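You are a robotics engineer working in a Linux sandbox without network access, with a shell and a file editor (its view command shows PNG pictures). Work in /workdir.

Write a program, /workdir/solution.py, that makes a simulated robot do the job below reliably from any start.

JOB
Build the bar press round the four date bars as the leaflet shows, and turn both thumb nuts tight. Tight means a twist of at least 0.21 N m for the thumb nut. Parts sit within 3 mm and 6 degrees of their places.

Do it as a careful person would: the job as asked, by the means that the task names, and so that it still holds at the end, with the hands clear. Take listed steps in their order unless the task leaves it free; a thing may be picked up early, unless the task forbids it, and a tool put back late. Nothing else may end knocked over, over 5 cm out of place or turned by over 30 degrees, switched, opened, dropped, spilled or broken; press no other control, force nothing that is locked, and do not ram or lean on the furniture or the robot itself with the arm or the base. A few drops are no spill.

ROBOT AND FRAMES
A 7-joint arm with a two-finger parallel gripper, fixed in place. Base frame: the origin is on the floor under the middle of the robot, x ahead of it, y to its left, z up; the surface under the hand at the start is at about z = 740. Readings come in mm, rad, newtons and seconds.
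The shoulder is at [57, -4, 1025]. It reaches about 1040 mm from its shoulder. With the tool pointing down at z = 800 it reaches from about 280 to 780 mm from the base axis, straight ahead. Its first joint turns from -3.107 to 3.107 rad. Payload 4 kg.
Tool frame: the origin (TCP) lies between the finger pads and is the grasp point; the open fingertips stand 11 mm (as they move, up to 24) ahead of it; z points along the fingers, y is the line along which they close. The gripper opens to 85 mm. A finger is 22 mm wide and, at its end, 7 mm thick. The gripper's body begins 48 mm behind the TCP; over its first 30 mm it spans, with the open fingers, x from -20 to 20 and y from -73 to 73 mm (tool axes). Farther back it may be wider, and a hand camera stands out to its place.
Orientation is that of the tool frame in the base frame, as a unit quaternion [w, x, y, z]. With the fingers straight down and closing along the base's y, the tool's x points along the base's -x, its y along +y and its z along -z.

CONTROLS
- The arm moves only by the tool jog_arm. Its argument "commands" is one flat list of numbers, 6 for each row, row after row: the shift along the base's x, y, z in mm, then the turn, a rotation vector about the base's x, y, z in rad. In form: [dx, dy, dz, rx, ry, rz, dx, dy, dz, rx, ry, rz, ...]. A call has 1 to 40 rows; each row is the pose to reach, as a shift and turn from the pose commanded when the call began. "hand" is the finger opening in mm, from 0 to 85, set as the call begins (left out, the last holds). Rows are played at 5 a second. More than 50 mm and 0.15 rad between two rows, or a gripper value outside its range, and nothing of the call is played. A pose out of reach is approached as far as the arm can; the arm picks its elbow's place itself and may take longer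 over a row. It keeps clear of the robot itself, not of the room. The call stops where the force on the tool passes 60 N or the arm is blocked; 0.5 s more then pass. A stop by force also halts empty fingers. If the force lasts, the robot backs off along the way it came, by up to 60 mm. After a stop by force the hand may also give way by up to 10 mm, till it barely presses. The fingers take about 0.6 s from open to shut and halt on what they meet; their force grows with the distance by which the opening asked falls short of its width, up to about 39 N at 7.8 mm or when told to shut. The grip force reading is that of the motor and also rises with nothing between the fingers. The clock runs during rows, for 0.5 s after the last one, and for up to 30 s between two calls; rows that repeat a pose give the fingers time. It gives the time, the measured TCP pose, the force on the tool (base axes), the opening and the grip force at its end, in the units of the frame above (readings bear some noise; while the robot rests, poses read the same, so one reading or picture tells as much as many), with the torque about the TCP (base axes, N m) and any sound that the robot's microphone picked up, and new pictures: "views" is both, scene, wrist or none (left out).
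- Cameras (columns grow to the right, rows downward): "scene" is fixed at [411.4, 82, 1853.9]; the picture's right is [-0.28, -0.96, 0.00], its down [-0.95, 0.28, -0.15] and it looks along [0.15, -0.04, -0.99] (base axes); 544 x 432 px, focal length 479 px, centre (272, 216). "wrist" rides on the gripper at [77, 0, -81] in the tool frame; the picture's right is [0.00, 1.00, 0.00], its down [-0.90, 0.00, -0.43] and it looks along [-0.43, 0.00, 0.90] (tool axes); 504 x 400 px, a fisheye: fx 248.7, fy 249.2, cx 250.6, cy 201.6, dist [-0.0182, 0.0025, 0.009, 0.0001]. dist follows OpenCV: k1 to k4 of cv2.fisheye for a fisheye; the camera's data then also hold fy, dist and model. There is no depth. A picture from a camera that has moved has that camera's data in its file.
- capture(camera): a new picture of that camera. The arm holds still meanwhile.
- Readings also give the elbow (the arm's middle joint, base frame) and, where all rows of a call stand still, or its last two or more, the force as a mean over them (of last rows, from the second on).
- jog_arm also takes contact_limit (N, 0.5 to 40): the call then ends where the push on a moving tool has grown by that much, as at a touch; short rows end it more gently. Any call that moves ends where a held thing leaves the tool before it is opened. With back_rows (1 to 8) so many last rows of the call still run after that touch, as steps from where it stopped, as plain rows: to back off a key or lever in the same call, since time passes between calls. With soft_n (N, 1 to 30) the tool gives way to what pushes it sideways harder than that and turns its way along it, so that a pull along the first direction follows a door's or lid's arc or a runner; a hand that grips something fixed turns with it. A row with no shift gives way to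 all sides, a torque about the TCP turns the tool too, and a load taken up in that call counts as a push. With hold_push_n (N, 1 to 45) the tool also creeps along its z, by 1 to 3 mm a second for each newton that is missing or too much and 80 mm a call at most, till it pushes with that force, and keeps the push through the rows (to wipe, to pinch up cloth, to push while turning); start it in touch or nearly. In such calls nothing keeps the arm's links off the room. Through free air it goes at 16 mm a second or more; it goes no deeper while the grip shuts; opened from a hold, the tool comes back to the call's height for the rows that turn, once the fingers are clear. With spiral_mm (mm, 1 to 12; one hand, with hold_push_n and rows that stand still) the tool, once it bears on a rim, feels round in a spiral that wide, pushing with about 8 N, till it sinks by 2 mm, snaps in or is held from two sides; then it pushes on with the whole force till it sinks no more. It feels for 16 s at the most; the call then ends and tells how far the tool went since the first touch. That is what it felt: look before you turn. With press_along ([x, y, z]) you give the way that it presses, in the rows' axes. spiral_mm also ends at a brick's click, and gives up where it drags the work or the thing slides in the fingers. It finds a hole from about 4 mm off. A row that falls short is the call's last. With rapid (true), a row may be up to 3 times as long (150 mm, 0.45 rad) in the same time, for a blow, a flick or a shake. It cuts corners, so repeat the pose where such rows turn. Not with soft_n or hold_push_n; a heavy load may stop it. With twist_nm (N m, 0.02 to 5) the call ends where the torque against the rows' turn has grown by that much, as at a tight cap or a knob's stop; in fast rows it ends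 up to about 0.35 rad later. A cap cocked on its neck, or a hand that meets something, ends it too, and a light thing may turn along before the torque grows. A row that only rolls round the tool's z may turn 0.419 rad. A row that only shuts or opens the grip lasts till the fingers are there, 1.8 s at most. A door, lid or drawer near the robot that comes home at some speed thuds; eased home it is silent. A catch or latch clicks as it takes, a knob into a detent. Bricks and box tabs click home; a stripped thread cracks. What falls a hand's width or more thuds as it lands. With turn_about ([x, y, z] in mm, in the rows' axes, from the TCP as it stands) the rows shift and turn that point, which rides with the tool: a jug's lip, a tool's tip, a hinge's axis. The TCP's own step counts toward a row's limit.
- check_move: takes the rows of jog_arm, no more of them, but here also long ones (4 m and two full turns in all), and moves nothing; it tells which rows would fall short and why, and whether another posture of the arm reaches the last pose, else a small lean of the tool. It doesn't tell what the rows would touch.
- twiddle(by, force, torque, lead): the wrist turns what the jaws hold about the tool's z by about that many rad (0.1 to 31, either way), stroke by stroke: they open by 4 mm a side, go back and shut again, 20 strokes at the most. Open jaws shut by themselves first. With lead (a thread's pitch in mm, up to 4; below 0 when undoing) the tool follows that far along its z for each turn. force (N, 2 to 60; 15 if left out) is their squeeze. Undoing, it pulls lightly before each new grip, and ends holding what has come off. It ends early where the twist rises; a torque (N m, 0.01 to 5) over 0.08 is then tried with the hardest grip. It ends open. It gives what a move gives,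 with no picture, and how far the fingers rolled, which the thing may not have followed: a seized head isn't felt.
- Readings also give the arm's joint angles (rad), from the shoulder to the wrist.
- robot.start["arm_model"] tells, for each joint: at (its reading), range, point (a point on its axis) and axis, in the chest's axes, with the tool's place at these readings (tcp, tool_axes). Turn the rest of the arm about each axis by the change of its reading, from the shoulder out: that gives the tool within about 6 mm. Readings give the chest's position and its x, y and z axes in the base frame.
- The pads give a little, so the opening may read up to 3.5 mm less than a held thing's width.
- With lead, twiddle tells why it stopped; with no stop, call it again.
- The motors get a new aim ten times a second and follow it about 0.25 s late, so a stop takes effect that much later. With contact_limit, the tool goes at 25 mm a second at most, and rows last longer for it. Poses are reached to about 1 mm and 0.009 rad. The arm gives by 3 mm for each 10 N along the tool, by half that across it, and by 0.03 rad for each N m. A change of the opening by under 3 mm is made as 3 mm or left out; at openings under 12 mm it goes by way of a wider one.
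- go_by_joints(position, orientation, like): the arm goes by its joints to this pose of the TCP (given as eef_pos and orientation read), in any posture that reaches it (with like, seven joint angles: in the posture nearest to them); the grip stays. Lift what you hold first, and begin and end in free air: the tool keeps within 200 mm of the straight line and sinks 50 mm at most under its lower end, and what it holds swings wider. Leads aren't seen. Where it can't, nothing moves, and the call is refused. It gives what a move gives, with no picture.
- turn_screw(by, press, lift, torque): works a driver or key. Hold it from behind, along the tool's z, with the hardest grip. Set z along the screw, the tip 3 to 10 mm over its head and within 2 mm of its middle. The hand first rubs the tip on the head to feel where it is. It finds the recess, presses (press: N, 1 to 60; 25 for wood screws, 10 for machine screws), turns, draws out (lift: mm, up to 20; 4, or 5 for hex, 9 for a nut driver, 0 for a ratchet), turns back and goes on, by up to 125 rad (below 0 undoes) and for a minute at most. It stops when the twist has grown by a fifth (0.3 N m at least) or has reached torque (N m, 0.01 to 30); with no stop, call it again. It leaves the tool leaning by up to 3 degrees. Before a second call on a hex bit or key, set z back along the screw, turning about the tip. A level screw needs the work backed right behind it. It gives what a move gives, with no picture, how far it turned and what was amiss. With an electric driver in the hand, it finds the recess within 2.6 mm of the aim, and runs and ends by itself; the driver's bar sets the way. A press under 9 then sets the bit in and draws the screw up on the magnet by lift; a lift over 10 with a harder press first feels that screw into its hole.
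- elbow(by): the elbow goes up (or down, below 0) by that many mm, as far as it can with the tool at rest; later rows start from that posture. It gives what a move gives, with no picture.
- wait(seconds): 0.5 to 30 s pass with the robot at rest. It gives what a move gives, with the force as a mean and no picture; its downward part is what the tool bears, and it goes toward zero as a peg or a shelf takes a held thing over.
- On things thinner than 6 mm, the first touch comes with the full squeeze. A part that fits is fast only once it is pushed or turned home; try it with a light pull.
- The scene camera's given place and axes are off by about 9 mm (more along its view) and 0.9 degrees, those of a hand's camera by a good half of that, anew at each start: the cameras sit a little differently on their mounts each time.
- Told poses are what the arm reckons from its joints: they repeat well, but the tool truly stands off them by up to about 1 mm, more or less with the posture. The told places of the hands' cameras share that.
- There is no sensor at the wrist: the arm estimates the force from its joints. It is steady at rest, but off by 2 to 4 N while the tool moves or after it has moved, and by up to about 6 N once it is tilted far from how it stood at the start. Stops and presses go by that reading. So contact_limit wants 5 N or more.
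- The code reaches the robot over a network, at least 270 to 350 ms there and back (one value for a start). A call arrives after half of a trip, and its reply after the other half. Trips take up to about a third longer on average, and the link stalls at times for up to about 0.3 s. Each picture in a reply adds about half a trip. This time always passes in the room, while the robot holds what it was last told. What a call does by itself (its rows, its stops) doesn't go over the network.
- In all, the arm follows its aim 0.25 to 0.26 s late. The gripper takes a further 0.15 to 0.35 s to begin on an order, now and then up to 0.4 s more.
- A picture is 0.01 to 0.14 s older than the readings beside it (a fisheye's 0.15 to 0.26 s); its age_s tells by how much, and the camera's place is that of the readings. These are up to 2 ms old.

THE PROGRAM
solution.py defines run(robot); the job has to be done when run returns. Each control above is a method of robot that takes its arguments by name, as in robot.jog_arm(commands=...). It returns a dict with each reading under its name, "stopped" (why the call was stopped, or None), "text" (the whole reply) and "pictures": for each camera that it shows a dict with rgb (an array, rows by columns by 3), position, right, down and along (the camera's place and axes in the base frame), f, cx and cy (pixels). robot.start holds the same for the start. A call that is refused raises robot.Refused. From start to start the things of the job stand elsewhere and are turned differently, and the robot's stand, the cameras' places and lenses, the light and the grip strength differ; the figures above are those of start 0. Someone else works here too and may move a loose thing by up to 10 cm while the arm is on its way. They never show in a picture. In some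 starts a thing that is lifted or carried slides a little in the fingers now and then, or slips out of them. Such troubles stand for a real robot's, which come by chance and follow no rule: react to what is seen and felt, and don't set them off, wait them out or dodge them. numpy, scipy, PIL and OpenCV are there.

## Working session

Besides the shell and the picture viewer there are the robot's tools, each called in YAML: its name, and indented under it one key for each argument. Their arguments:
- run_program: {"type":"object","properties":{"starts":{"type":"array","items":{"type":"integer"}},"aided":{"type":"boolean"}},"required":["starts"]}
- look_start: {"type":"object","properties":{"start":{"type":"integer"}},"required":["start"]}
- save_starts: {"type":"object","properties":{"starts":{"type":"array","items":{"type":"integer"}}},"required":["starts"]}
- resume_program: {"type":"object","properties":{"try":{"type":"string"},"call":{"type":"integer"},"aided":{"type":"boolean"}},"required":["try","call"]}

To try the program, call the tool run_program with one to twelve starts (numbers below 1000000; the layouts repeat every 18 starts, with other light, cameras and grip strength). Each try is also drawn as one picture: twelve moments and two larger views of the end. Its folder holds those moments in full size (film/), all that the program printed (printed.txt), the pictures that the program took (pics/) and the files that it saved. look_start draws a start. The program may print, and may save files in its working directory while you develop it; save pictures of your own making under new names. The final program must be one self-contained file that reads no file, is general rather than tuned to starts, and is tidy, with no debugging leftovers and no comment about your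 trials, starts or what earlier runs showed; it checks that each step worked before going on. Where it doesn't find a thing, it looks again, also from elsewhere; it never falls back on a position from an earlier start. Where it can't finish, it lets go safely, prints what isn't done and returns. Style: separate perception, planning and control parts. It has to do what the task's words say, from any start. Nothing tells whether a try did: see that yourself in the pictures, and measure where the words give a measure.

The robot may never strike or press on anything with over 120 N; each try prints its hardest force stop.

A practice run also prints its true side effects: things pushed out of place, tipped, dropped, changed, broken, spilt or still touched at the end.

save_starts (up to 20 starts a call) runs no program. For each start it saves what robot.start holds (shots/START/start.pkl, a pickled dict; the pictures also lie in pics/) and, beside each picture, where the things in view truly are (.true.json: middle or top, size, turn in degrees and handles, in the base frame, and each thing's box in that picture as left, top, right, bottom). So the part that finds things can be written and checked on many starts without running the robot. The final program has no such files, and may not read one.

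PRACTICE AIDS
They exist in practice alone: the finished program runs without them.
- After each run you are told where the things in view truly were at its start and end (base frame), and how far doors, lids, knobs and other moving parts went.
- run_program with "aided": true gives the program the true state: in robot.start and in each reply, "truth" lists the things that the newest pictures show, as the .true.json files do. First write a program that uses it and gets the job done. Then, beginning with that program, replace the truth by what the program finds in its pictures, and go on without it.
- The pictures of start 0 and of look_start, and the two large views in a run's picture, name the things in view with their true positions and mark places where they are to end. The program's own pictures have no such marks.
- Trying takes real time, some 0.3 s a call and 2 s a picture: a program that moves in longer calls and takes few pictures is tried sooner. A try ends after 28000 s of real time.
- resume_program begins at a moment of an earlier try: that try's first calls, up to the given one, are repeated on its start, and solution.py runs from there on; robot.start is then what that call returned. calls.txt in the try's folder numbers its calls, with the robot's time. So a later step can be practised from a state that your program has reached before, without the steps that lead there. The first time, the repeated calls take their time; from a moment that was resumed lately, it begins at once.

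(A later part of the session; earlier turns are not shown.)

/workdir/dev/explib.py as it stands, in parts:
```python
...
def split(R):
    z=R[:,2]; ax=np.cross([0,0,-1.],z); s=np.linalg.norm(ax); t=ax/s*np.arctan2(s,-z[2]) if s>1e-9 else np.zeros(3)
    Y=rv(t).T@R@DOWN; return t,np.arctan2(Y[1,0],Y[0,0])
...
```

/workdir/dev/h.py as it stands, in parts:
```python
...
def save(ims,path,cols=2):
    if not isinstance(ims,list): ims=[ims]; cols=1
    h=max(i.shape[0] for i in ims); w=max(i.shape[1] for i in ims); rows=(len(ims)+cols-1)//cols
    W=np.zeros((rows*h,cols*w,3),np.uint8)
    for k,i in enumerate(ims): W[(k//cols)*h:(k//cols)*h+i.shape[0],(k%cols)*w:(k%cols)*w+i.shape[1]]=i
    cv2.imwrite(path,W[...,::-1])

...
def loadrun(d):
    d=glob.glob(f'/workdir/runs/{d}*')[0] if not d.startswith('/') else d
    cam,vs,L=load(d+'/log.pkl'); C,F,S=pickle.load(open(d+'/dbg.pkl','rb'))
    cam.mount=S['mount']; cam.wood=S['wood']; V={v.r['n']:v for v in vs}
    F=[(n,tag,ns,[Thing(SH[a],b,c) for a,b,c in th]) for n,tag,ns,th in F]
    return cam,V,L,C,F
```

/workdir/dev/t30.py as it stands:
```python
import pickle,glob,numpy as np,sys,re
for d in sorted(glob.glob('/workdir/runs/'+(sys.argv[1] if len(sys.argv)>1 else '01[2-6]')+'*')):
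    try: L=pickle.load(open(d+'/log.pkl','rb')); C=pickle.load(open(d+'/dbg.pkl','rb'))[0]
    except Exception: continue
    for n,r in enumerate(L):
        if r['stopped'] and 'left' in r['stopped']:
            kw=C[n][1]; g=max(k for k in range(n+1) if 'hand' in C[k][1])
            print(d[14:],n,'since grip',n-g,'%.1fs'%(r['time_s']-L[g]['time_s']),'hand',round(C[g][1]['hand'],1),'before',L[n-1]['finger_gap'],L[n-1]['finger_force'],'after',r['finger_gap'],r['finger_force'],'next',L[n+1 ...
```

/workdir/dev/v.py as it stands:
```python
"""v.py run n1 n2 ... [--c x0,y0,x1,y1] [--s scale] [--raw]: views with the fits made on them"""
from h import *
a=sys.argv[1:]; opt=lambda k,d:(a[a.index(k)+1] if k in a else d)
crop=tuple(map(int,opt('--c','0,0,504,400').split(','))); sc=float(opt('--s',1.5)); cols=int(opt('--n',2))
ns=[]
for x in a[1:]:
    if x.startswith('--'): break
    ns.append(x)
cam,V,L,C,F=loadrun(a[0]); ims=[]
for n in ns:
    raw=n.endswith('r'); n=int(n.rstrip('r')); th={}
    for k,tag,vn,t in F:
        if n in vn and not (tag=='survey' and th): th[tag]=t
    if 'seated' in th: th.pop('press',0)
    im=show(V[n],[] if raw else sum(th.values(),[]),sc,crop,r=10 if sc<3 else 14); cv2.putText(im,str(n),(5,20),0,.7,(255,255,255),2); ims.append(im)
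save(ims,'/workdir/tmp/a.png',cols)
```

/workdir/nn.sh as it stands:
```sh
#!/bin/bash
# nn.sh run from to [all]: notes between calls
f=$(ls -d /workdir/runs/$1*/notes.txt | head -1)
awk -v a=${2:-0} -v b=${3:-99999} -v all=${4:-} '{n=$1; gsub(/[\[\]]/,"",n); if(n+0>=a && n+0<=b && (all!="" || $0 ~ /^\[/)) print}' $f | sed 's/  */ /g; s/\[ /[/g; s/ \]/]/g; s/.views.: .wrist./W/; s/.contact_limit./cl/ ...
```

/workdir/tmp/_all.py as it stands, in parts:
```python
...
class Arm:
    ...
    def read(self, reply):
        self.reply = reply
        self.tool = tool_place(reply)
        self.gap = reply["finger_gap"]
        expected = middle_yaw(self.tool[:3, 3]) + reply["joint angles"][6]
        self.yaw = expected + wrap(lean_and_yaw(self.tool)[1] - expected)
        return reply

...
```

```bash
cd /workdir/dev; python t30.py '0[12][1-9]' 2>&1 | grep -v "start57\|022_start71" | cut -c1-150
```

```text
014_start4 56 since grip 1 1.9s hand 0.0 before 4.0 35.6 after 0.0 31.2 next 0.0 dz 20 dxy 0 row 5: 
014_start4 323 since grip 0 0.0s hand 24.3 before 45.1 0.1 after 24.0 0.0 next 24.0 dz 0 dxy 0 row 4: 
014_start5 56 since grip 1 1.8s hand 0.0 before 3.9 20.1 after 0.0 18.0 next 0.0 dz 20 dxy 1 row 5: 
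014_start5 73 since grip 2 3.4s hand 0.0 before 3.9 20.4 after 0.0 17.4 next 85.1 dz 102 dxy 1 row 4: 
014_start7 163 since grip 2 3.5s hand 24.3 before 25.5 5.1 after 23.2 0.0 next 85.3 dz 109 dxy 1 row 5: 
015_start3 24 since grip 2 3.2s hand 0.0 before 15.9 41.9 after 0.0 31.5 next 0.0 dz 75 dxy 1 row 3: 
015_start7 43 since grip 3 6.6s hand 0.0 before 15.9 34.6 after 0.0 27.1 next 85.3 dz 108 dxy 316 row 9: 
016_start37 214 since grip 3 7.2s hand 24.3 before 27.3 8.1 after 24.1 0.0 next 85.0 dz 110 dxy 417 row 12 
016_start38 79 since grip 1 1.8s hand 0.0 before 4.0 25.5 after 0.0 24.2 next 0.0 dz 20 dxy 0 row 5: 
016_start43 78 since grip 1 1.9s hand 0.0 before 4.0 30.3 after 0.0 27.4 next 0.0 dz 20 dxy 0 row 5: 
016_start43 242 since grip 3 5.2s hand 0.0 before 18.1 34.0 after 0.0 27.2 next 85.3 dz 109 dxy 81 row 5: 
016_start43 336 since grip 3 5.5s hand 0.0 before 20.8 34.3 after 0.0 23.0 next 85.3 dz 108 dxy 169 row 6: 
016_start43 390 since grip 3 5.6s hand 0.0 before 29.6 33.8 after 0.0 2.6 next 85.3 dz 109 dxy 188 row 6: 
016_start45 137 since grip 2 3.7s hand 0.0 before 4.0 31.4 after 0.0 28.7 next 85.2 dz 108 dxy 1 row 5: 
016_start45 328 since grip 2 3.6s hand 0.0 before 18.0 35.8 after 0.0 28.7 next 85.2 dz 108 dxy 1 row 5: 
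016_start46 50 since grip 4 11.3s hand 0.0 before 16.1 29.0 after 0.0 22.6 next 0.0 dz 44 dxy 322 row 9: 
016_start46 280 since grip 3 10.4s hand 72.3 before 73.2 2.2 after 72.5 0.0 next 85.2 dz 140 dxy 236 row 13 
016_start48 148 since grip 0 0.0s hand 24.3 before 44.8 0.1 after 23.9 0.0 next 23.9 dz 0 dxy 0 row 4: 
018_start36 176 since grip 0 0.0s hand 25.3 before 44.8 0.0 after 31.4 2.4 next 45.4 dz 0 dxy 0 row 4: 
018_start4 32 since grip 0 0.0s hand 24.3 before 30.4 0.0 after 34.4 0.0 next 45.6 dz 0 dxy 0 row 4: 
018_start4 36 since grip 0 0.0s hand 21.3 before 24.3 0.1 after 21.6 0.0 next 20.0 dz 0 dxy 0 row 4: 
018_start4 63 since grip 0 0.0s hand 24.3 before 45.1 0.0 after 33.6 1.5 next 44.8 dz 0 dxy 0 row 4: 
018_start4 93 since grip 0 0.0s hand 24.3 before 36.5 0.1 after 24.0 0.2 next 44.8 dz 0 dxy 0 row 4: 
018_start4 103 since grip 0 0.0s hand 25.3 before 44.8 0.0 after 25.6 0.4 next 44.8 dz 0 dxy 0 row 4: 
019_start22 23 since grip 0 0.0s hand 24.7 before 28.1 0.0 after 25.0 0.0 next 39.8 dz 0 dxy 0 row 4: 
019_start3 24 since grip 0 0.0s hand 24.7 before 27.9 0.1 after 25.2 0.1 next 39.9 dz 0 dxy 0 row 4: 
019_start4 29 since grip 0 0.0s hand 24.7 before 28.0 0.0 after 27.2 0.1 next 40.0 dz 0 dxy 0 row 4: 
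019_start4 41 since grip 0 0.0s hand 70.5 before 85.1 0.1 after 70.4 0.2 next 85.1 dz 0 dxy 0 row 4: 
019_start4 53 since grip 0 0.0s hand 24.3 before 36.5 0.1 after 24.0 0.0 next 40.0 dz 0 dxy 0 row 4: 
019_start4 63 since grip 0 0.0s hand 24.3 before 36.5 0.1 after 24.8 0.1 next 40.0 dz 0 dxy 0 row 4: 
021_start62 69 since grip 6 15.2s hand 0.0 before 4.0 34.1 after 0.0 29.7 next 0.0 dz 26 dxy 193 row 10 
021_start62 360 since grip 2 4.0s hand 0.0 before 28.8 37.8 after 16.0 2.0 next 0.0 dz 108 dxy 1 row 5: 
021_start62 361 since grip 3 6.2s hand 0.0 before 16.0 2.0 after 0.0 30.9 next 85.1 dz 108 dxy 9 row 1: 
021_start65 380 since grip 3 6.5s hand 0.0 before 28.5 22.6 after 0.0 18.5 next 85.2 dz 116 dxy 324 row 10 
021_start68 81 since grip 1 1.8s hand 0.0 before 4.2 22.7 after 0.0 20.8 next 0.0 dz 20 dxy 0 row 5: 
021_start68 120 since grip 3 6.5s hand 0.0 before 4.2 21.9 after 0.0 19.1 next 84.7 dz 108 dxy 267 row 9: 
021_start68 191 since grip 1 1.2s hand 0.0 before 0.0 16.4 after 0.0 18.4 next 0.0 dz 45 dxy 1 row 3: 
021_start71 277 since grip 2 3.4s hand 0.0 before 18.1 23.2 after 0.0 18.8 next 85.1 dz 108 dxy 1 row 5: 
022_start62 304 since grip 2 3.5s hand 0.0 before 32.0 38.0 after 0.0 27.2 next 85.1 dz 102 dxy 1 row 5: 
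022_start62 324 since grip 2 3.7s hand 0.0 before 32.0 37.5 after 0.0 30.2 next 85.1 dz 104 dxy 1 row 5: 
022_start65 271 since grip 3 5.1s hand 0.0 before 18.0 21.8 after 0.0 18.5 next 85.2 dz 108 dxy 94 row 3: 
022_start65 483 since grip 2 4.1s hand 0.0 before 30.0 22.6 after 0.0 17.8 next 85.2 dz 109 dxy 0 row 5: 
022_start66 225 since grip 0 0.0s hand 25.9 before 45.2 0.2 after 26.1 0.0 next 25.7 dz 0 dxy 0 row 4: 
022_start67 266 since grip 0 0.0s hand 25.9 before 45.3 0.2 after 29.1 0.1 next 26.4 dz 0 dxy 0 row 4: 
```

```bash
cd /workdir; W=200 ./nn.sh 022_start58 145 520 | grep -v "press True\|height\|speckle\|loose\|plan cost" | cut -c1-150 | grep -v "held bar.* t[01]\.[0-9] " | head -64; python dev/v.py 022_start58 2>/dev/null; ls runs/022_start58/film | head -20
```

```text
[145] SEATED plate 599.8 12.8 766.8 y100.3 t0.3 s0.69 off [0.27 -0.45 -0.09] | true d[-0.18 -0.17 -0.2] y-170 t0
[145] ===== bar
[147] settle bar 445.2 235.4 757.9 y-179.8 t0.0 s0.84 | true d[0.21 -0.65 -0.13] y-90 t0
[149] settle bar 445.1 235.4 757.9 y-179.8 t0.0 s0.79 | true d[0.12 -0.64 -0.15] y-90 t0
[153] DROP bar 0.23
[156] TROUBLE dropped on purpose
[157] held SLID bar 487.7 76.4 871.1 y167.4 t0.2 s0.12 d [-4.18 -0.15 -4.71] [0.07 -0.34 -0.12] | ?
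[167] fallen bar 459.6 119.5 749.6 y144.8 t0.0 s0.83 c0.81 | ?; bar 445.4 347.6 757.5 y180.0 t0.0 s0.82 c0.80 | true d[0.43 -0.45 -0.5] y-90 t0; bar 4
[167] ===== bar
[169] settle bar 459.2 119.4 750.2 y145.2 t0.0 s0.80 | ?
[171] settle bar 459.1 119.5 750.1 y145.5 t0.0 s0.77 | ?
[175] DROP bar 0.59
[178] TROUBLE dropped on purpose
[189] fallen bar 513.8 -17.4 775.0 y101.4 t24.8 s0.60 c0.54 | true d[-0.19 -1.35 -1.99] y10 t27; bar 505.0 25.1 764.7 y102.7 t106.3 s0.37 c0.29 | ?
[189] ===== bar
[191] settle bar 445.5 347.6 758.0 y-179.9 t0.0 s0.85 | true d[0.47 -0.44 0.02] y-90 t0
[193] settle bar 445.2 347.6 758.1 y-179.9 t0.0 s0.80 | true d[0.24 -0.42 0.12] y-90 t0
[197] DROP bar 0.22
[200] TROUBLE dropped on purpose
[211] fallen bar 513.7 -17.3 776.6 y100.7 t27.5 s0.68 c0.66 | true d[-0.28 -1.28 -0.45] y10 t27; bar 481.4 228.6 763.7 y135.1 t9.5 s0.72 c0.63 | true 
[211] ===== bar
[213] settle bar 481.5 228.5 763.5 y134.9 t9.5 s0.76 | true d[-0.49 -0.46 -0.49] y-134 t10
[215] settle bar 481.4 228.6 763.5 y135.0 t9.5 s0.73 | true d[-0.56 -0.42 -0.48] y-134 t10
[221] held SLID bar 513.3 -4.0 807.0 y100.6 t8.6 s0.53 d [1.18 0.04 -1.78] [-0. 8.89 -0.17] | true d[0.3 -2.01 2.] y-170 t8
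[222] held SLID bar 513.4 -2.7 804.4 y100.3 t10.7 s0.53 d [0.3 0.02 1.16] [-0.07 10.48 -0.08] | true d[0.45 -1.73 1.38] y-170 t11
[223] held SLID bar 513.2 -2.6 803.8 y100.5 t7.5 s0.49 d [0.57 -0.02 1.43] [-0.06 7.34 -0.02] | true d[0.24 -2.63 0.8] y-170 t9
[230] TROUBLE the bar doesn't sit in its place
[240] fallen bar 445.1 291.9 757.5 y0.4 t0.0 s0.84 c0.80 | true d[0.14 -0.06 -0.52] y-90 t0; bar 514.7 -12.0 781.1 y-79.0 t39.2 s0.61 c0.45 | true d[1
[240] ===== bar
[242] settle bar 515.0 -7.6 782.0 y-79.5 t43.5 s0.43 | true d[1.95 8.37 5.02] y10 t26
[244] settle bar 511.2 -5.4 789.3 y-80.9 t41.9 s0.41 | true d[0.17 -6.44 -0.65] y-170 t26
[244] TROUBLE the bar was moved
[255] fallen bar 514.1 -6.4 780.8 y-79.2 t42.1 s0.62 c0.48 | true d[1.12 9.61 3.77] y10 t26; bar 448.4 -241.6 758.7 y179.5 t46.2 s0.64 c0.30 | ?; bar 
[255] ===== bar
[257] settle bar 514.5 -8.5 780.0 y-79.3 t47.6 s0.45 | true d[1.5 7.55 3.04] y10 t26
[259] settle bar 515.3 -9.2 782.7 y-79.7 t42.0 s0.36 | true d[2.26 6.79 5.7] y10 t26
[259] TROUBLE the bar isn't where it was
[270] fallen bar 444.7 291.8 757.7 y0.3 t0.0 s0.84 c0.78 | true d[-0.28 -0.19 -0.32] y-90 t0; bar 514.5 -8.9 780.2 y101.1 t29.0 s0.67 c0.49 | true d[1
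[270] ===== bar
[272] settle bar 445.5 292.1 757.9 y-179.6 t0.0 s0.85 | true d[0.45 0.12 -0.11] y-90 t0
[274] settle bar 445.2 292.1 758.0 y-179.6 t0.0 s0.79 | true d[0.21 0.15 -0.01] y-90 t0
[280] held SLID bar 511.8 -2.3 800.5 y100.4 t3.0 s0.36 d [-0.42 -0.1 4.9] [0.13 2.9 -0.04] | true d[0.84 -3.34 10.49] y-170 t26
[281] held SLID bar 514.2 -6.5 805.4 y100.5 t0.6 s0.42 d [3.39 -0. -1.42] [-0.04 0.13 -0.06] | true d[2.18 -10.47 -7.56] y-170 t26
[289] TROUBLE the bar doesn't sit in its place
[299] fallen bar 510.9 16.5 788.0 y101.2 t16.7 s0.51 c0.45 | true d[-1.11 15.53 -2.01] y-170 t27; bar 514.7 -11.9 789.2 y-79.8 t31.9 s0.55 c0.43 | tru
[299] ===== bar
[301] settle bar 507.8 19.7 781.4 y98.7 t17.4 s0.34 | true d[-4.17 18.75 -8.57] y-170 t27
[301] TROUBLE the bar isn't where it was
[311] fallen bar 449.2 -300.8 758.4 y0.3 t0.0 s0.68 c0.40 | ?; bar 510.8 15.8 793.5 y103.0 t14.5 s0.45 c0.39 | true d[1.77 -3.16 -10.5] y-170 t26; bar
[311] ===== bar
[313] settle bar 513.6 16.3 797.2 y107.9 t15.2 s0.40 | true d[4.57 -2.65 -6.8] y-170 t26
[315] settle bar 513.7 16.2 797.2 y108.0 t15.6 s0.36 | true d[4.68 -2.84 -6.8] y-170 t26
[315] TROUBLE the bar isn't where it was
[326] fallen bar 515.4 -11.1 786.9 y-80.2 t24.4 s0.51 c0.39 | true d[2.35 5.92 9.86] y10 t27; bar 510.1 14.9 792.5 y-79.0 t32.6 s0.47 c0.35 | true d[1
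[326] ===== bar
[329] settle bar 456.3 419.6 758.4 y59.6 t0.0 s0.84 | true d[0.33 -0.35 0.39] y-30 t0
[331] settle bar 456.3 419.7 758.2 y59.9 t0.0 s0.77 | true d[0.28 -0.31 0.22] y-30 t0
[345] SEATED bar 581.6 9.7 760.7 y100.3 t0.1 s0.00 off [0. 0. 0.] | true d[-0.35 0.75 -0.31] y-169 t0
[345] ===== bar
[347] settle bar 515.4 -15.4 782.3 y-80.2 t26.7 s0.33 | true d[2.44 1.65 5.31] y10 t27
[347] TROUBLE the bar isn't where it was
[357] fallen bar 509.8 11.7 797.9 y100.5 t40.2 s0.53 c0.41 | true d[0.85 -7.34 -6.09] y-170 t26; bar 554.7 36.1 754.3 y9.8 t86.2 s0.30 c0.31 | ?
[357] ===== bar
[359] settle bar 509.0 9.1 763.7 y100.6 t90.0 s0.28 | ?
00_0s.png
01_56s.png
02_125s.png
03_205s.png
04_320s.png
05_514s.png
06_834s.png
07_1036s.png
08_1292s.png
09_1597s.png
10_1996s.png
11_2406s.png
```

```bash
cd /workdir; W=260 ./nn.sh 022_start54 60 330 | grep -v "press True\|height\|speckle\|loose" | cut -c1-210 | grep  "DROP\|TROUBLE\|fallen\|SEATED\|PUT" | head -40
```

```text
[62] SEATED wall 665.1 93.1 764.5 y168.3 t0.4 s0.79 off [-0.79 -0.35 0.03] | true d[0.07 1.09 -0.51] y168 t0
[81] SEATED wall 645.7 -1.4 764.6 y-11.7 t0.0 s0.80 off [0.65 -0.55 0.21] | true d[-0.33 0.6 -0.39] y-12 t0
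[89] DROP plate 0.13
[92] TROUBLE dropped on purpose
[102] fallen plate 658.6 364.7 763.5 y0.2 t0.0 s0.73 c0.84 | true d[0.62 0.66 -0.5] y-90 t0; plate 658.3 408.5 763.6 y-0.0 t0.0 s0.69 c0.78 | true d[0.27 0.48 -0.37] y-90 t0; plate 726.2 145.1 742.0 y20.7 t90.0
[110] DROP plate 0.86
[113] TROUBLE dropped on purpose
[123] fallen plate 725.9 145.6 741.9 y20.5 t90.0 s0.80 c0.77 | true d[-0.13 1.64 -0.12] y117 t90; plate 725.9 145.6 741.9 y20.5 t90.0 s0.80 c0.77 | true d[-0.13 1.64 -0.12] y117 t90; plate 663.3 63.9 752.8 y161
[131] DROP plate 0.6
[134] TROUBLE dropped on purpose
[144] fallen plate 679.2 154.7 745.4 y12.6 t82.9 s0.72 c0.68 | true d[0.19 0.69 0.42] y-69 t83; plate 725.6 145.3 742.0 y20.4 t90.0 s0.61 c0.62 | true d[-0.36 1.31 -0.04] y-61 t90; plate 663.0 63.4 752.5 y161.7
[162] SEATED plate 621.3 52.6 766.8 y-101.7 t0.3 s0.74 off [0.64 0.17 0.12] | true d[0.33 0.59 -3.2] y-12 t4
[180] SEATED plate 654.8 45.3 767.4 y-101.5 t0.2 s0.75 off [1.09 -0.36 0.26] | true d[-0.23 1.31 -3.59] y-11 t3
[193] PUT ASIDE
[202] TROUBLE the plate isn't where it was
[212] fallen plate 726.3 144.7 742.1 y20.5 t90.0 s0.74 c0.73 | true d[0.32 1.66 0.09] y-70 t90; plate 726.3 144.7 742.1 y20.6 t90.0 s0.74 c0.73 | true d[0.32 1.66 0.09] y-70 t90; plate 726.3 144.7 742.1 y20.6 t
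[222] PUT ASIDE
[231] TROUBLE there is no way to take the plate
[241] fallen plate 612.3 55.0 772.9 y78.4 t35.5 s0.52 c0.48 | true d[-8.68 3.01 2.92] y-12 t4; plate 550.9 86.4 744.4 y78.3 t112.6 s0.46 c0.35 | ?
[243] TROUBLE there is no way to take the plate
[253] fallen plate 551.9 85.1 749.7 y78.3 t86.6 s0.44 c0.39 | ?; plate 690.3 17.5 754.6 y168.3 t119.8 s0.40 c0.37 | ?; plate 741.1 76.1 752.4 y168.5 t90.0 s0.40 c0.28 | ?
[255] TROUBLE there is no way to take the plate
[265] fallen plate 691.8 11.0 785.6 y170.6 t71.7 s0.33 c0.32 | ?; plate 545.3 87.4 764.1 y78.4 t28.4 s0.36 c0.28 | ?; plate 772.0 46.9 787.9 y-102.7 t24.0 s0.34 c0.27 | ?
[267] TROUBLE there is no way to take the plate
[277] fallen plate 621.5 52.9 770.3 y78.7 t4.1 s0.65 c0.58 | true d[0.54 0.88 0.34] y-12 t4; plate 592.7 77.1 746.7 y79.2 t74.0 s0.51 c0.47 | ?; plate 768.1 47.9 797.5 y77.6 t8.5 s0.35 c0.34 | ?
[279] TROUBLE the plate isn't where it was
[289] fallen plate 773.3 39.9 765.0 y78.7 t19.5 s0.47 c0.36 | ?; plate 544.2 86.5 760.8 y-101.8 t22.4 s0.38 c0.28 | ?; plate 535.4 84.5 757.8 y77.4 t14.0 s0.26 c0.28 | ?
[297] PUT ASIDE
[307] TROUBLE the plate isn't where it was
[317] fallen plate 664.7 66.1 755.1 y161.5 t89.9 s0.50 c0.49 | true d[0.71 2.08 2.14] y-117 t90; plate 662.5 -193.4 764.0 y90.4 t0.0 s0.54 c0.45 | true d[0.47 2.64 -0.03] y-180 t180; plate 870.8 180.8 741.9 y92
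[319] TROUBLE there is no way to take the plate
[329] fallen plate 662.1 -194.1 763.9 y90.2 t0.0 s0.61 c0.51 | true d[0.09 1.92 -0.09] y-180 t180; plate 706.2 90.4 772.4 y-11.9 t43.6 s0.32 c0.33 | ?; plate 535.8 89.3 760.0 y77.3 t16.8 s0.27 c0.29 | ?
```

```bash
cd /workdir; for r in 022_start57 022_start65 021_start71 022_start62; do echo "## $r"; grep " twi " runs/$r/notes.txt | sed 's/  */ /g' | awk '{ $0=$0; print }' | python3 -c "
import sys,re
for l in sys.stdin:
    m=re.search(r'-> \[(.*?)\]',l); p=m.group(1); t=l.split('q7')[1].split('TEXT')[0]
    t=re.sub(r'^ \S+ ','',t)
    print(l.split()[0],re.search(r'by.: ([0-9.]+)',l).group(1),p,t[:110].strip(), t.split()[-1])
" | tail -22 | cut -c1-150; grep NUTDIAG runs/$r/notes.txt | cut -c1-420; done; grep " twi " runs/022_start57/notes.txt | tail -2 | cut -c200-900
```

```text
## 022_start57
781 2.5 533.3, -0.3, 859.6 2.513 2.513
787 2.5 407.3, 174.5, 859.7 2.513 2.513
792 2.5 533.2, -0.7, 860.1 2.513 2.513
798 2.5 407.3, 174.6, 860.4 2.513 2.513
803 2.5 533.5, -0.0, 859.3 2.513 2.513
809 2.5 407.9, 175.5, 861.2 2.513 2.513
814 2.5 532.8, -0.8, 859.0 2.513 2.513
820 2.5 406.9, 175.1, 859.7 the twist at the wrist rose to the torque asked for 0.314 0.314
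825 2.5 534.1, 0.2, 859.3 2.513 2.513
831 2.5 406.6, 175.1, 860.9 the twist at the wrist rose to the torque asked for 0.367 0.367
836 2.5 533.1, -0.1, 859.8 the twist at the wrist rose to the torque asked for 0.0 0.0
841 2.5 407.2, 174.8, 860.1 2.513 2.513
846 2.5 532.7, -0.1, 858.9 the twist at the wrist rose to the torque asked for 0.0 0.0
851 2.5 408.1, 175.5, 861.2 2.513 2.513
856 2.5 532.8, -1.5, 859.6 2.513 2.513
862 2.5 406.9, 174.1, 861.5 2.513 2.513
867 2.5 533.4, -0.2, 860.0 2.513 2.513
873 2.5 407.5, 172.5, 860.7 2.513 2.513
878 2.5 532.7, -0.1, 858.5 the twist at the wrist rose to the torque asked for 0.017 0.017
883 2.5 407.7, 175.8, 860.2 2.513 2.513
888 2.5 532.7, -0.2, 859.0 the twist at the wrist rose to the torque asked for 0.017 0.017
893 2.5 407.2, 174.8, 860.1 2.513 2.513
[934] NUTDIAG yaw None | 0.12 STOP r0 t0.08,0.26,0.13 f19.7 yaw None | 0.21 STOP r33 t-0.02,0.09,-0.01 f19.5 yaw None | 0.27 no r34 t0.2,0.16,0.3 f19.4 yaw None | 0.33 no r34 t0.1,0.21,0.45 f19.6 yaw None | 0.45 no r34 t-0.05,0.12,0.29 f20.3 yaw None | 0.7 no r34 t0.04,0.1,0.23 f19.9 yaw None
[975] NUTDIAG yaw None | 0.12 STOP r0 t0.02,0.18,0.14 f19.3 yaw None | 0.21 no r34 t0.09,0.04,0.17 f19.5 yaw None | 0.27 STOP r5 t0.02,-0.01,0.05 f20.1 yaw None | 0.33 no r34 t0.05,0.05,0.32 f19.4 yaw None | 0.45 no r34 t0.14,0.19,0.22 f19.3 yaw None | 0.7 no r34 t0.04,0.08,0.27 f20.3 yaw None
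## 022_start65
574 2.5 466.7, 210.0, 860.8 the twist at the wrist rose to the torque asked for 0.192 0.192
579 2.5 660.0, 114.6, 860.4 2.513 2.513
585 2.5 465.4, 210.2, 860.0 2.513 2.513
590 2.5 659.5, 112.7, 860.7 2.513 2.513
596 2.5 466.1, 209.8, 861.0 2.513 2.513
601 2.5 659.5, 113.6, 860.3 2.513 2.513
606 2.5 466.5, 210.1, 860.4 2.513 2.513
611 2.5 658.5, 114.9, 861.3 the twist at the wrist rose to the torque asked for 1.92 1.92
616 2.5 466.6, 210.6, 860.5 2.513 2.513
621 2.5 659.1, 113.3, 860.1 the twist at the wrist rose to the torque asked for 0.017 0.017
626 2.5 466.3, 210.2, 861.4 2.513 2.513
631 2.5 659.3, 113.6, 860.5 the twist at the wrist rose to the torque asked for 0.017 0.017
636 2.5 465.6, 209.3, 861.8 2.513 2.513
641 2.5 659.7, 112.6, 860.7 the twist at the wrist rose to the torque asked for 1.92 1.92
646 2.5 466.3, 210.0, 860.5 2.513 2.513
651 2.5 659.6, 113.5, 860.9 the twist at the wrist rose to the torque asked for 0.017 0.017
656 2.5 466.3, 210.1, 860.5 2.513 2.513
661 2.5 659.3, 113.4, 860.4 the twist at the wrist rose to the torque asked for 0.0 0.0
666 2.5 465.9, 209.9, 861.1 the twist at the wrist rose to the torque asked for 0.384 0.384
671 2.5 659.8, 113.4, 860.5 the twist at the wrist rose to the torque asked for 0.017 0.017
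676 2.5 466.6, 210.5, 860.9 2.513 2.513
681 2.5 658.5, 113.1, 860.1 the twist at the wrist rose to the torque asked for 0.0 0.0
[721] NUTDIAG yaw None | 0.12 STOP r1 t-0.02,0.1,-0.05 f23.2 yaw None | 0.21 STOP r7 t0.09,-0.01,0.03 f22.9 yaw None | 0.27 STOP r21 t0.16,0.15,0.02 f22.3 yaw None | 0.33 STOP r21 t0.02,-0.01,0.0 f22.6 yaw None | 0.45 no r34 t0.16,0.13,0.26 f22.8 yaw None | 0.7 no r34 t0.2,0.18,0.49 f22.7 yaw None
## 021_start71
438 2.5 658.2, 144.0, 860.0 2.513 2.513
443 2.5 510.2, -11.1, 860.7 the twist at the wrist rose to the torque asked for 0.017 0.017
448 2.5 660.2, 145.7, 860.3 2.513 2.513
453 2.5 510.0, -11.0, 860.3 the twist at the wrist rose to the torque asked for 0.192 0.192
458 2.5 659.1, 145.6, 859.9 2.513 2.513
463 2.5 511.1, -9.9, 860.5 2.513 2.513
469 2.5 659.4, 145.2, 859.4 2.513 2.513
474 2.5 509.5, -11.3, 860.9 2.513 2.513
480 2.5 659.1, 145.3, 859.3 the twist at the wrist rose to the torque asked for 1.065 1.065
485 2.5 510.5, -11.0, 861.5 the twist at the wrist rose to the torque asked for 0.297 0.297
490 2.5 659.6, 145.0, 859.6 the twist at the wrist rose to the torque asked for 0.384 0.384
495 2.5 509.2, -11.5, 861.2 2.513 2.513
501 2.5 659.3, 143.6, 860.3 2.513 2.513
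506 2.5 511.5, -11.2, 861.7 the twist at the wrist rose to the torque asked for 0.297 0.297
511 2.5 659.2, 145.2, 860.0 2.513 2.513
516 2.5 510.1, -11.0, 860.9 2.513 2.513
522 2.5 659.3, 145.4, 859.8 the twist at the wrist rose to the torque asked for 1.623 1.623
527 2.5 510.5, -10.8, 861.7 2.513 2.513
533 2.5 659.1, 145.3, 860.4 the twist at the wrist rose to the torque asked for 1.047 1.047
538 2.5 510.0, -10.3, 860.7 2.513 2.513
544 2.5 659.5, 145.0, 859.2 the twist at the wrist rose to the torque asked for 1.047 1.047
549 2.5 509.8, -10.7, 860.9 the twist at the wrist rose to the torque asked for 0.297 0.297
## 022_start62
627 31 656.9, -119.1, 863.4 15.708 15.708
628 16.0 657.0, -119.1, 861.0 12.566 12.566
629 3.4 657.0, -119.3, 861.1 3.386 3.386
649 31 660.2, 97.1, 870.1 15.708 15.708
650 16.0 660.2, 96.9, 868.5 12.566 12.566
651 3.4 660.7, 96.8, 868.7 3.386 3.386
658 2.5 657.4, -118.9, 860.3 2.513 2.513
664 2.5 660.3, 97.0, 861.3 2.513 2.513
669 2.5 657.3, -119.1, 860.9 2.513 2.513
675 2.5 660.7, 97.3, 861.0 2.513 2.513
680 2.5 657.6, -119.3, 861.2 the twist at the wrist rose to the torque asked for 0.384 0.384
685 2.5 661.3, 96.4, 861.9 the twist at the wrist rose to the torque asked for 0.297 0.297
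690 2.5 657.8, -119.7, 860.8 the twist at the wrist rose to the torque asked for 1.03 1.03
695 2.5 659.7, 96.9, 861.4 the twist at the wrist rose to the torque asked for 0.14 0.14
[735] NUTDIAG yaw None | 0.12 STOP r1 t-0.06,0.05,-0.34 f37.9 yaw None | 0.21 STOP r1 t-0.03,0.01,-0.23 f37.3 yaw None | 0.27 STOP r1 t-0.04,-0.19,-0.28 f37.6 yaw None | 0.33 STOP r2 t-0.04,-0.01,-0.05 f37.9 yaw None | 0.45 STOP r3 t-0.05,-0.15,-0.04 f37.6 yaw None | 0.7 no r34 t0.01,0.1,-0.11 f38.1 yaw None
[776] NUTDIAG yaw None | 0.12 STOP r-0 t-0.07,0.09,0.03 f37.6 yaw None | 0.21 STOP r0 t0.07,0.12,0.12 f37.5 yaw None | 0.27 STOP r1 t0.07,0.22,0.01 f37.7 yaw None | 0.33 STOP r1 t-0.18,-0.17,-0.02 f37.7 yaw None | 0.45 STOP r2 t-0.06,0.04,-0.04 f37.9 yaw None | 0.7 STOP r10 t-0.02,-0.17,-0.12 f37.6 yaw None
ed for 0.017 TEXT mean force: [1.6, -2.03, 0.74] torque: [0.23, 0.42, 0.09] fingers rolled: 0.017 strokes: 2 stopped: the twist at the wrist rose to the torque asked for
torque: [0.13, 0.52, 0.03] fingers rolled: 2.513 strokes: 2
```

```bash
cd /workdir; for r in 022_start57 022_start65 021_start71 021_start66 021_start67 022_start62 021_start54 021_start58; do echo "## $r grip $(grep -o " g2[89]\.[0-9]/[0-9.]*" runs/$r/notes.txt | tail -1)"; python3 - <<EOF
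import re
L=open('runs/$r/notes.txt').read().split('\n'); out=['','']; k=0
for i,l in enumerate(L):
    if 'run down 0.5' in l:
        z=[float(a.split(',')[2]) for a in re.findall(r'array\(\[(.*?)\]\)',l)]
        t=L[i+1]; st='rose' in t; ro=t.split('TEXT')[0].split()[-1]
        out[k%2]+=f" {z[k%2]:.1f}"+(f"S{float(ro):.1f}" if st else '')
        k+=1
print(out[0]); print(out[1])
EOF
done
```

```text
## 022_start57 grip  g29.3/20.3
 92.7 92.0 92.3 91.8 91.5 91.0 91.1 91.1 91.2S0.0 90.9S0.0 91.5 91.3 90.8S0.0 91.1S0.0
 92.9 92.4 92.3S0.7 92.0 92.0 92.4 92.1S0.3 92.0S0.4 92.3 92.6 92.5 92.5 92.4 91.9
## 022_start65 grip  g28.5/22.6
 93.8 93.2 92.9 92.6S0.2 92.3 92.6 92.5 92.6 92.7 92.8 92.6 92.3 92.7S0.4 92.6
 92.4 92.4S2.3 91.9S1.9 91.8 91.5 91.4 91.6S1.9 91.3S0.0 91.6S0.0 91.5S1.9 91.6S0.0 91.4S0.0 91.4S0.0 91.3S0.0
## 021_start71 grip  g29.6/24.2
 92.0 91.7 91.4S0.2 91.1 90.8 90.9 90.8 91.0S1.1 90.8S0.4 90.9 90.7 90.8S1.6 91.2S1.0 90.7S1.0
 93.3 92.9 92.9S0.4 92.5S0.0 92.3S0.2 92.2 92.4 92.5S0.3 92.5 92.6S0.3 92.2 92.4 92.4 92.5S0.3
## 021_start66 grip  g28.5/26.6
 93.1 92.9 92.1 92.0S1.0 91.6S1.2 91.4S0.5 91.5S2.0 91.4S0.5 91.5S0.5 91.5S1.8 91.3S0.6 91.3S1.0 91.0S0.0 91.2S0.0
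 93.5 93.0S2.3 92.6S0.4 92.4 92.5S0.4 92.4 92.5 92.8 92.9 92.8S0.4 93.2 93.2S0.4 93.0 93.1S1.0
## 021_start67 grip  g28.5/28.2
 93.2 93.2 92.4 92.5 92.6 92.7S0.2 92.7 92.8 92.8 92.9 92.8S0.0 92.5 92.8 92.6S0.2
 92.8 92.5 92.0S0.3 91.9S0.4 92.2S0.4 91.8S0.4 91.5S0.4 91.5S0.4 91.8S0.4 91.8S0.4 91.7S0.4 92.0 91.4S0.4 91.5S0.4
## 022_start62 grip  g29.2/37.6
 92.5 92.6 92.4S0.4 92.2S1.0
 92.8 92.9 92.5S0.3 92.3S0.1
## 021_start54 grip  g28.8/38.9
 94.0 94.1 93.8 93.3S0.0 92.9S0.3
 93.6 93.2 92.7S1.9 92.2S0.0
## 021_start58 grip  g29.6/43.9
 93.2 92.5 92.2S1.6 91.9S0.4 92.3S0.0 92.5S0.4
 92.9 92.8 92.0S0.7 91.7 91.5S0.2 91.7S0.0
```

```bash
cd /workdir/dev; cat > t40.py <<'EOF'
from h import *
cam,V,L,C,F=loadrun('022_start65')
for n in [k for k in V if k>670][:3]+[k for k in V if k>690][:2]:
    print(n,len(L[n].get('truth',[])),[t['name'] for t in L[n].get('truth',[])])
n=[k for k in V if k>690][0]
print(L[n]['truth'][0]); print([k for k in V if k>675])
for r in L[::-1]:
    c=[t for t in r.get('truth',[]) if 'nut' in t['name']]
    if c: print(r['n'],c); break
EOF
python t40.py; cd ..; python dev/v.py 022_start65 686r 691r --s 2
```

```text
673 16 ['press base', 'grooved wall', 'grooved wall', 'parting plate', 'parting plate', 'parting plate', 'parting plate', 'parting plate', 'date bar', 'pressing block', 'date bar', 'pressing block', 'date bar', 'pressing block', 'date bar', 'pressing block']
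674 16 ['press base', 'grooved wall', 'grooved wall', 'parting plate', 'parting plate', 'parting plate', 'parting plate', 'parting plate', 'date bar', 'pressing block', 'date bar', 'pressing block', 'date bar', 'pressing block', 'date bar', 'pressing block']
678 16 ['press base', 'grooved wall', 'grooved wall', 'parting plate', 'parting plate', 'parting plate', 'parting plate', 'parting plate', 'date bar', 'pressing block', 'date bar', 'pressing block', 'date bar', 'pressing block', 'date bar', 'pressing block']
691 16 ['press base', 'grooved wall', 'grooved wall', 'parting plate', 'parting plate', 'parting plate', 'parting plate', 'parting plate', 'date bar', 'pressing block', 'date bar', 'pressing block', 'date bar', 'pressing block', 'date bar', 'pressing block']
697 16 ['press base', 'grooved wall', 'grooved wall', 'parting plate', 'parting plate', 'parting plate', 'parting plate', 'parting plate', 'date bar', 'pressing block', 'date bar', 'pressing block', 'date bar', 'pressing block', 'date bar', 'pressing block']
{'name': 'press base', 'centre': [563.0, 162.0, 791.0], 'size': [250.0, 125.0, 102.0], 'yaw': -27.0, 'tilt': 0, 'foot_top_z': [740.0, 842.0]}
[678, 679, 685, 691, 697, 703, 709, 715, 721]Traceback (most recent call last):
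  File "/workdir/dev/v.py", line 15, in <module>
    im=show(V[n],[] if raw else sum(th.values(),[]),sc,crop,r=10 if sc<3 else 14); cv2.putText(im,str(n),(5,20),0,.7,(255,255,255),2); ims.append(im)
            ~^^^
KeyError: 686
```

```bash
cd /workdir; cat dev/v.py | head -14; cd dev; python - <<'EOF'
from h import *
cam,V,L,C,F=loadrun('022_start65')
ims=[]
for n in (685,691,697,703,709,715):
    im=V[n].rgb[170:330,170:330]; im=cv2.resize(im,None,fx=3,fy=3,interpolation=cv2.INTER_CUBIC); cv2.putText(im,str(n),(5,20),0,.7,(255,255,255),2); ims.append(im)
save(ims,'/workdir/tmp/a.png',3)
EOF
```

```text
"""v.py run n1 n2 ... [--c x0,y0,x1,y1] [--s scale] [--raw]: views with the fits made on them"""
from h import *
a=sys.argv[1:]; opt=lambda k,d:(a[a.index(k)+1] if k in a else d)
crop=tuple(map(int,opt('--c','0,0,504,400').split(','))); sc=float(opt('--s',1.5)); cols=int(opt('--n',2))
ns=[]
for x in a[1:]:
    if x.startswith('--'): break
    ns.append(x)
cam,V,L,C,F=loadrun(a[0]); ims=[]
for n in ns:
    raw=n.endswith('r'); n=int(n.rstrip('r')); th={}
    for k,tag,vn,t in F:
        if n in vn and not (tag=='survey' and th): th[tag]=t
    if 'seated' in th: th.pop('press',0)
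```

View /workdir/tmp/a.png

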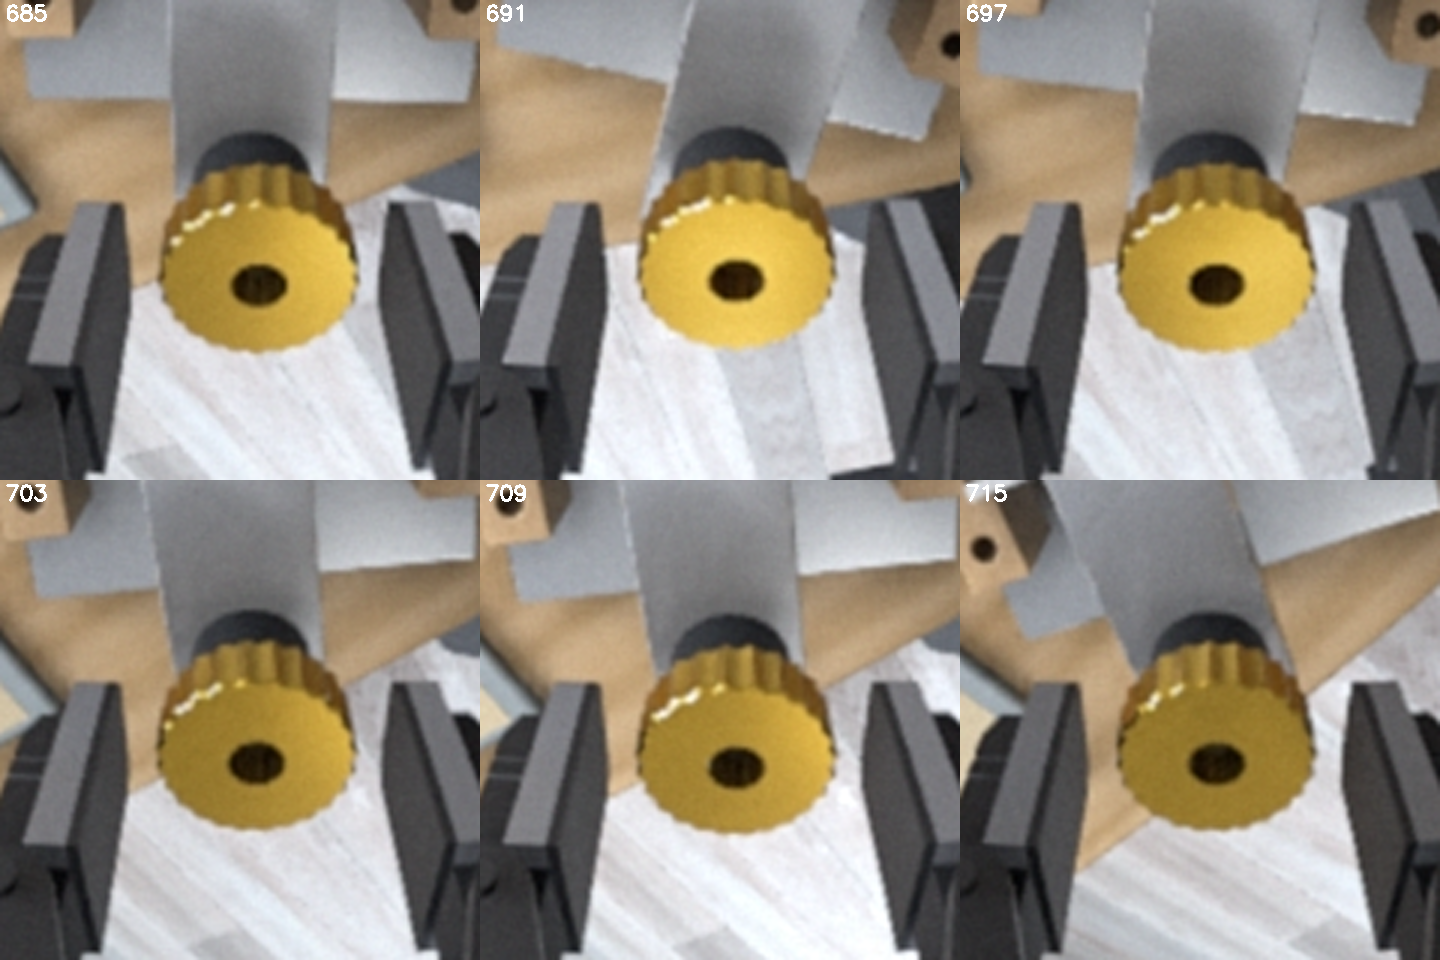

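```bash
cd /workdir; for r in runs/01[4-6]_start* runs/02[12]_start*; do [ -f $r/notes.txt ] && awk -v r=$(basename $r) '/=====/{k=$3} /\] plan cost/{ if(k!="plate" && $0 !~ /None/){ s=$0; sub(/.*lean [0-9.]* tool lean/,"",s); gsub(/ +/," ",s); n=split(s,a," "); printf "%s %s %s tl%s w%.0f %s%s%s%s\n", r,$1,k,a[1],a[2],a[3],a[4],a[5],a[6]} } /TROUBLE/{t=$0}' $r/notes.txt; done | grep "^02" | grep -v "022_start57.*nut\|022_start58\|022_start66\|022_start71.*bar\|022_start67.*bar"; grep -c . runs/022_start67/notes.txt; W=200 ./nn.sh 022_start67 225 300 | grep -v "press True\|height\|speckle\|loose\|fallen" | cut -c1-130 | head -24
```

```text
022_start57 [369] spacer tl55.0 w22 [0.0.1.]2.4s
022_start57 [385] spacer tl35.0 w22 [-0.-0.-1.]1.1s
022_start59 [59] wall tl35.0 w16 [0.0.1.]4.4s
022_start60 [269] bar tl35.0 w75 [-0.-0.-1.]1.3s
022_start60 [282] bar tl55.0 w75 [-0.-0.-1.]1.8s
022_start60 [284] bar tl55.0 w75 [-0.-0.-1.]1.7s
022_start60 [287] bar tl55.0 w75 [-0.-0.-1.]1.8s
022_start60 [416] block tl35.0 w78 [0.0.1.]0.5s
022_start62 [60] wall tl0.0 w28 [1.0.0.]3.4s
022_start62 [77] wall tl20.0 w16 [0.0.1.]1.1s
1345
[226] ===== bar
[228] settle bar 513.7 450.7 757.0 y117.8 t9.9 s0.73 | true d[-0.26 0.74 0.03] y-153 t11
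[228] plan cost 6.1 open 45 at [0. 0. 10.] lean 0.0 tool lean 10.0 27 None 1.5s
[230] settle bar 513.8 450.6 757.2 y117.8 t9.9 s0.71 | true d[-0.23 0.61 0.16] y-153 t11
[235] held bar 555.9 41.0 865.9 y71.9 t0.2 s0.67 d [-0.16 0.12 -0.22] [0.05 -0.07 0.16] | true d[-0.07 0.02 -0.1] y162 t1
[236] held bar 555.5 41.9 804.7 y71.4 t0.6 s0.72 d [-0.1 0.12 -0.13] [0.2 0.1 0.14] | true d[0.52 -0.11 -0.29] y162 t1
[243] SEATED bar 556.0 41.6 760.5 y-108.3 t0.1 s0.00 off [0. 0. 0.] | true d[-0.01 0.62 -0.52] y162 t0
[243] ===== bar
[245] settle bar 499.6 223.6 757.6 y2.8 t0.0 s0.84 | true d[-0.45 -0.39 -0.41] y-87 t0
[245] plan cost 4.6 open 45 at [0. 0. 10.] lean 0.0 tool lean 0.0 27 None 0.7s
[247] settle bar 499.3 223.6 757.7 y2.9 t0.0 s0.78 | true d[-0.68 -0.42 -0.29] y-87 t0
[252] held bar 589.6 29.7 865.9 y71.2 t0.6 s0.59 d [-0.33 0.08 -0.17] [0.09 0.11 0.18] | true d[-0.44 -0.3 -0.13] y-19 t0
[253] held bar 588.6 31.2 804.7 y71.6 t0.2 s0.59 d [-0.29 0.14 -0.19] [0.18 0.09 0.2] | true d[-0.36 -0.82 -0.3] y-18 t0
[260] SEATED bar 589.0 30.4 760.8 y-108.2 t0.1 s0.00 off [0. 0. 0.] | true d[-0.01 0.43 -0.22] y-18 t0
[260] ===== bar
[262] settle bar 595.9 167.7 754.4 y-112.5 t6.9 s0.65 | true d[-0.13 -0.27 -0.59] y-22 t173
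[262] plan cost 7.1 open 45 at [0. 0. 10.] lean 0.0 tool lean 7.0 27 None 2.0s
[264] settle bar 595.8 167.7 754.4 y-112.3 t6.9 s0.64 | true d[-0.2 -0.32 -0.61] y-22 t173
[269] held bar 522.6 52.8 865.5 y-108.3 t0.3 s0.04 d [-0.05 -0.11 -0.03] [-0.01 0.01 -0.06] | ?
[269] TROUBLE the bar doesn't show in the hand
[269] PUT ASIDE
[270] held bar 523.8 -77.6 866.8 y-179.8 t0.4 s0.02 d [0.03 -0.01 0.03] [0.01 0.01 -0.] | ?
[271] held bar 523.9 -78.1 759.7 y179.8 t0.1 s0.01 d [0. 0.01 -0.] [-0. -0. 0.01] | ?
[285] ===== bar
```

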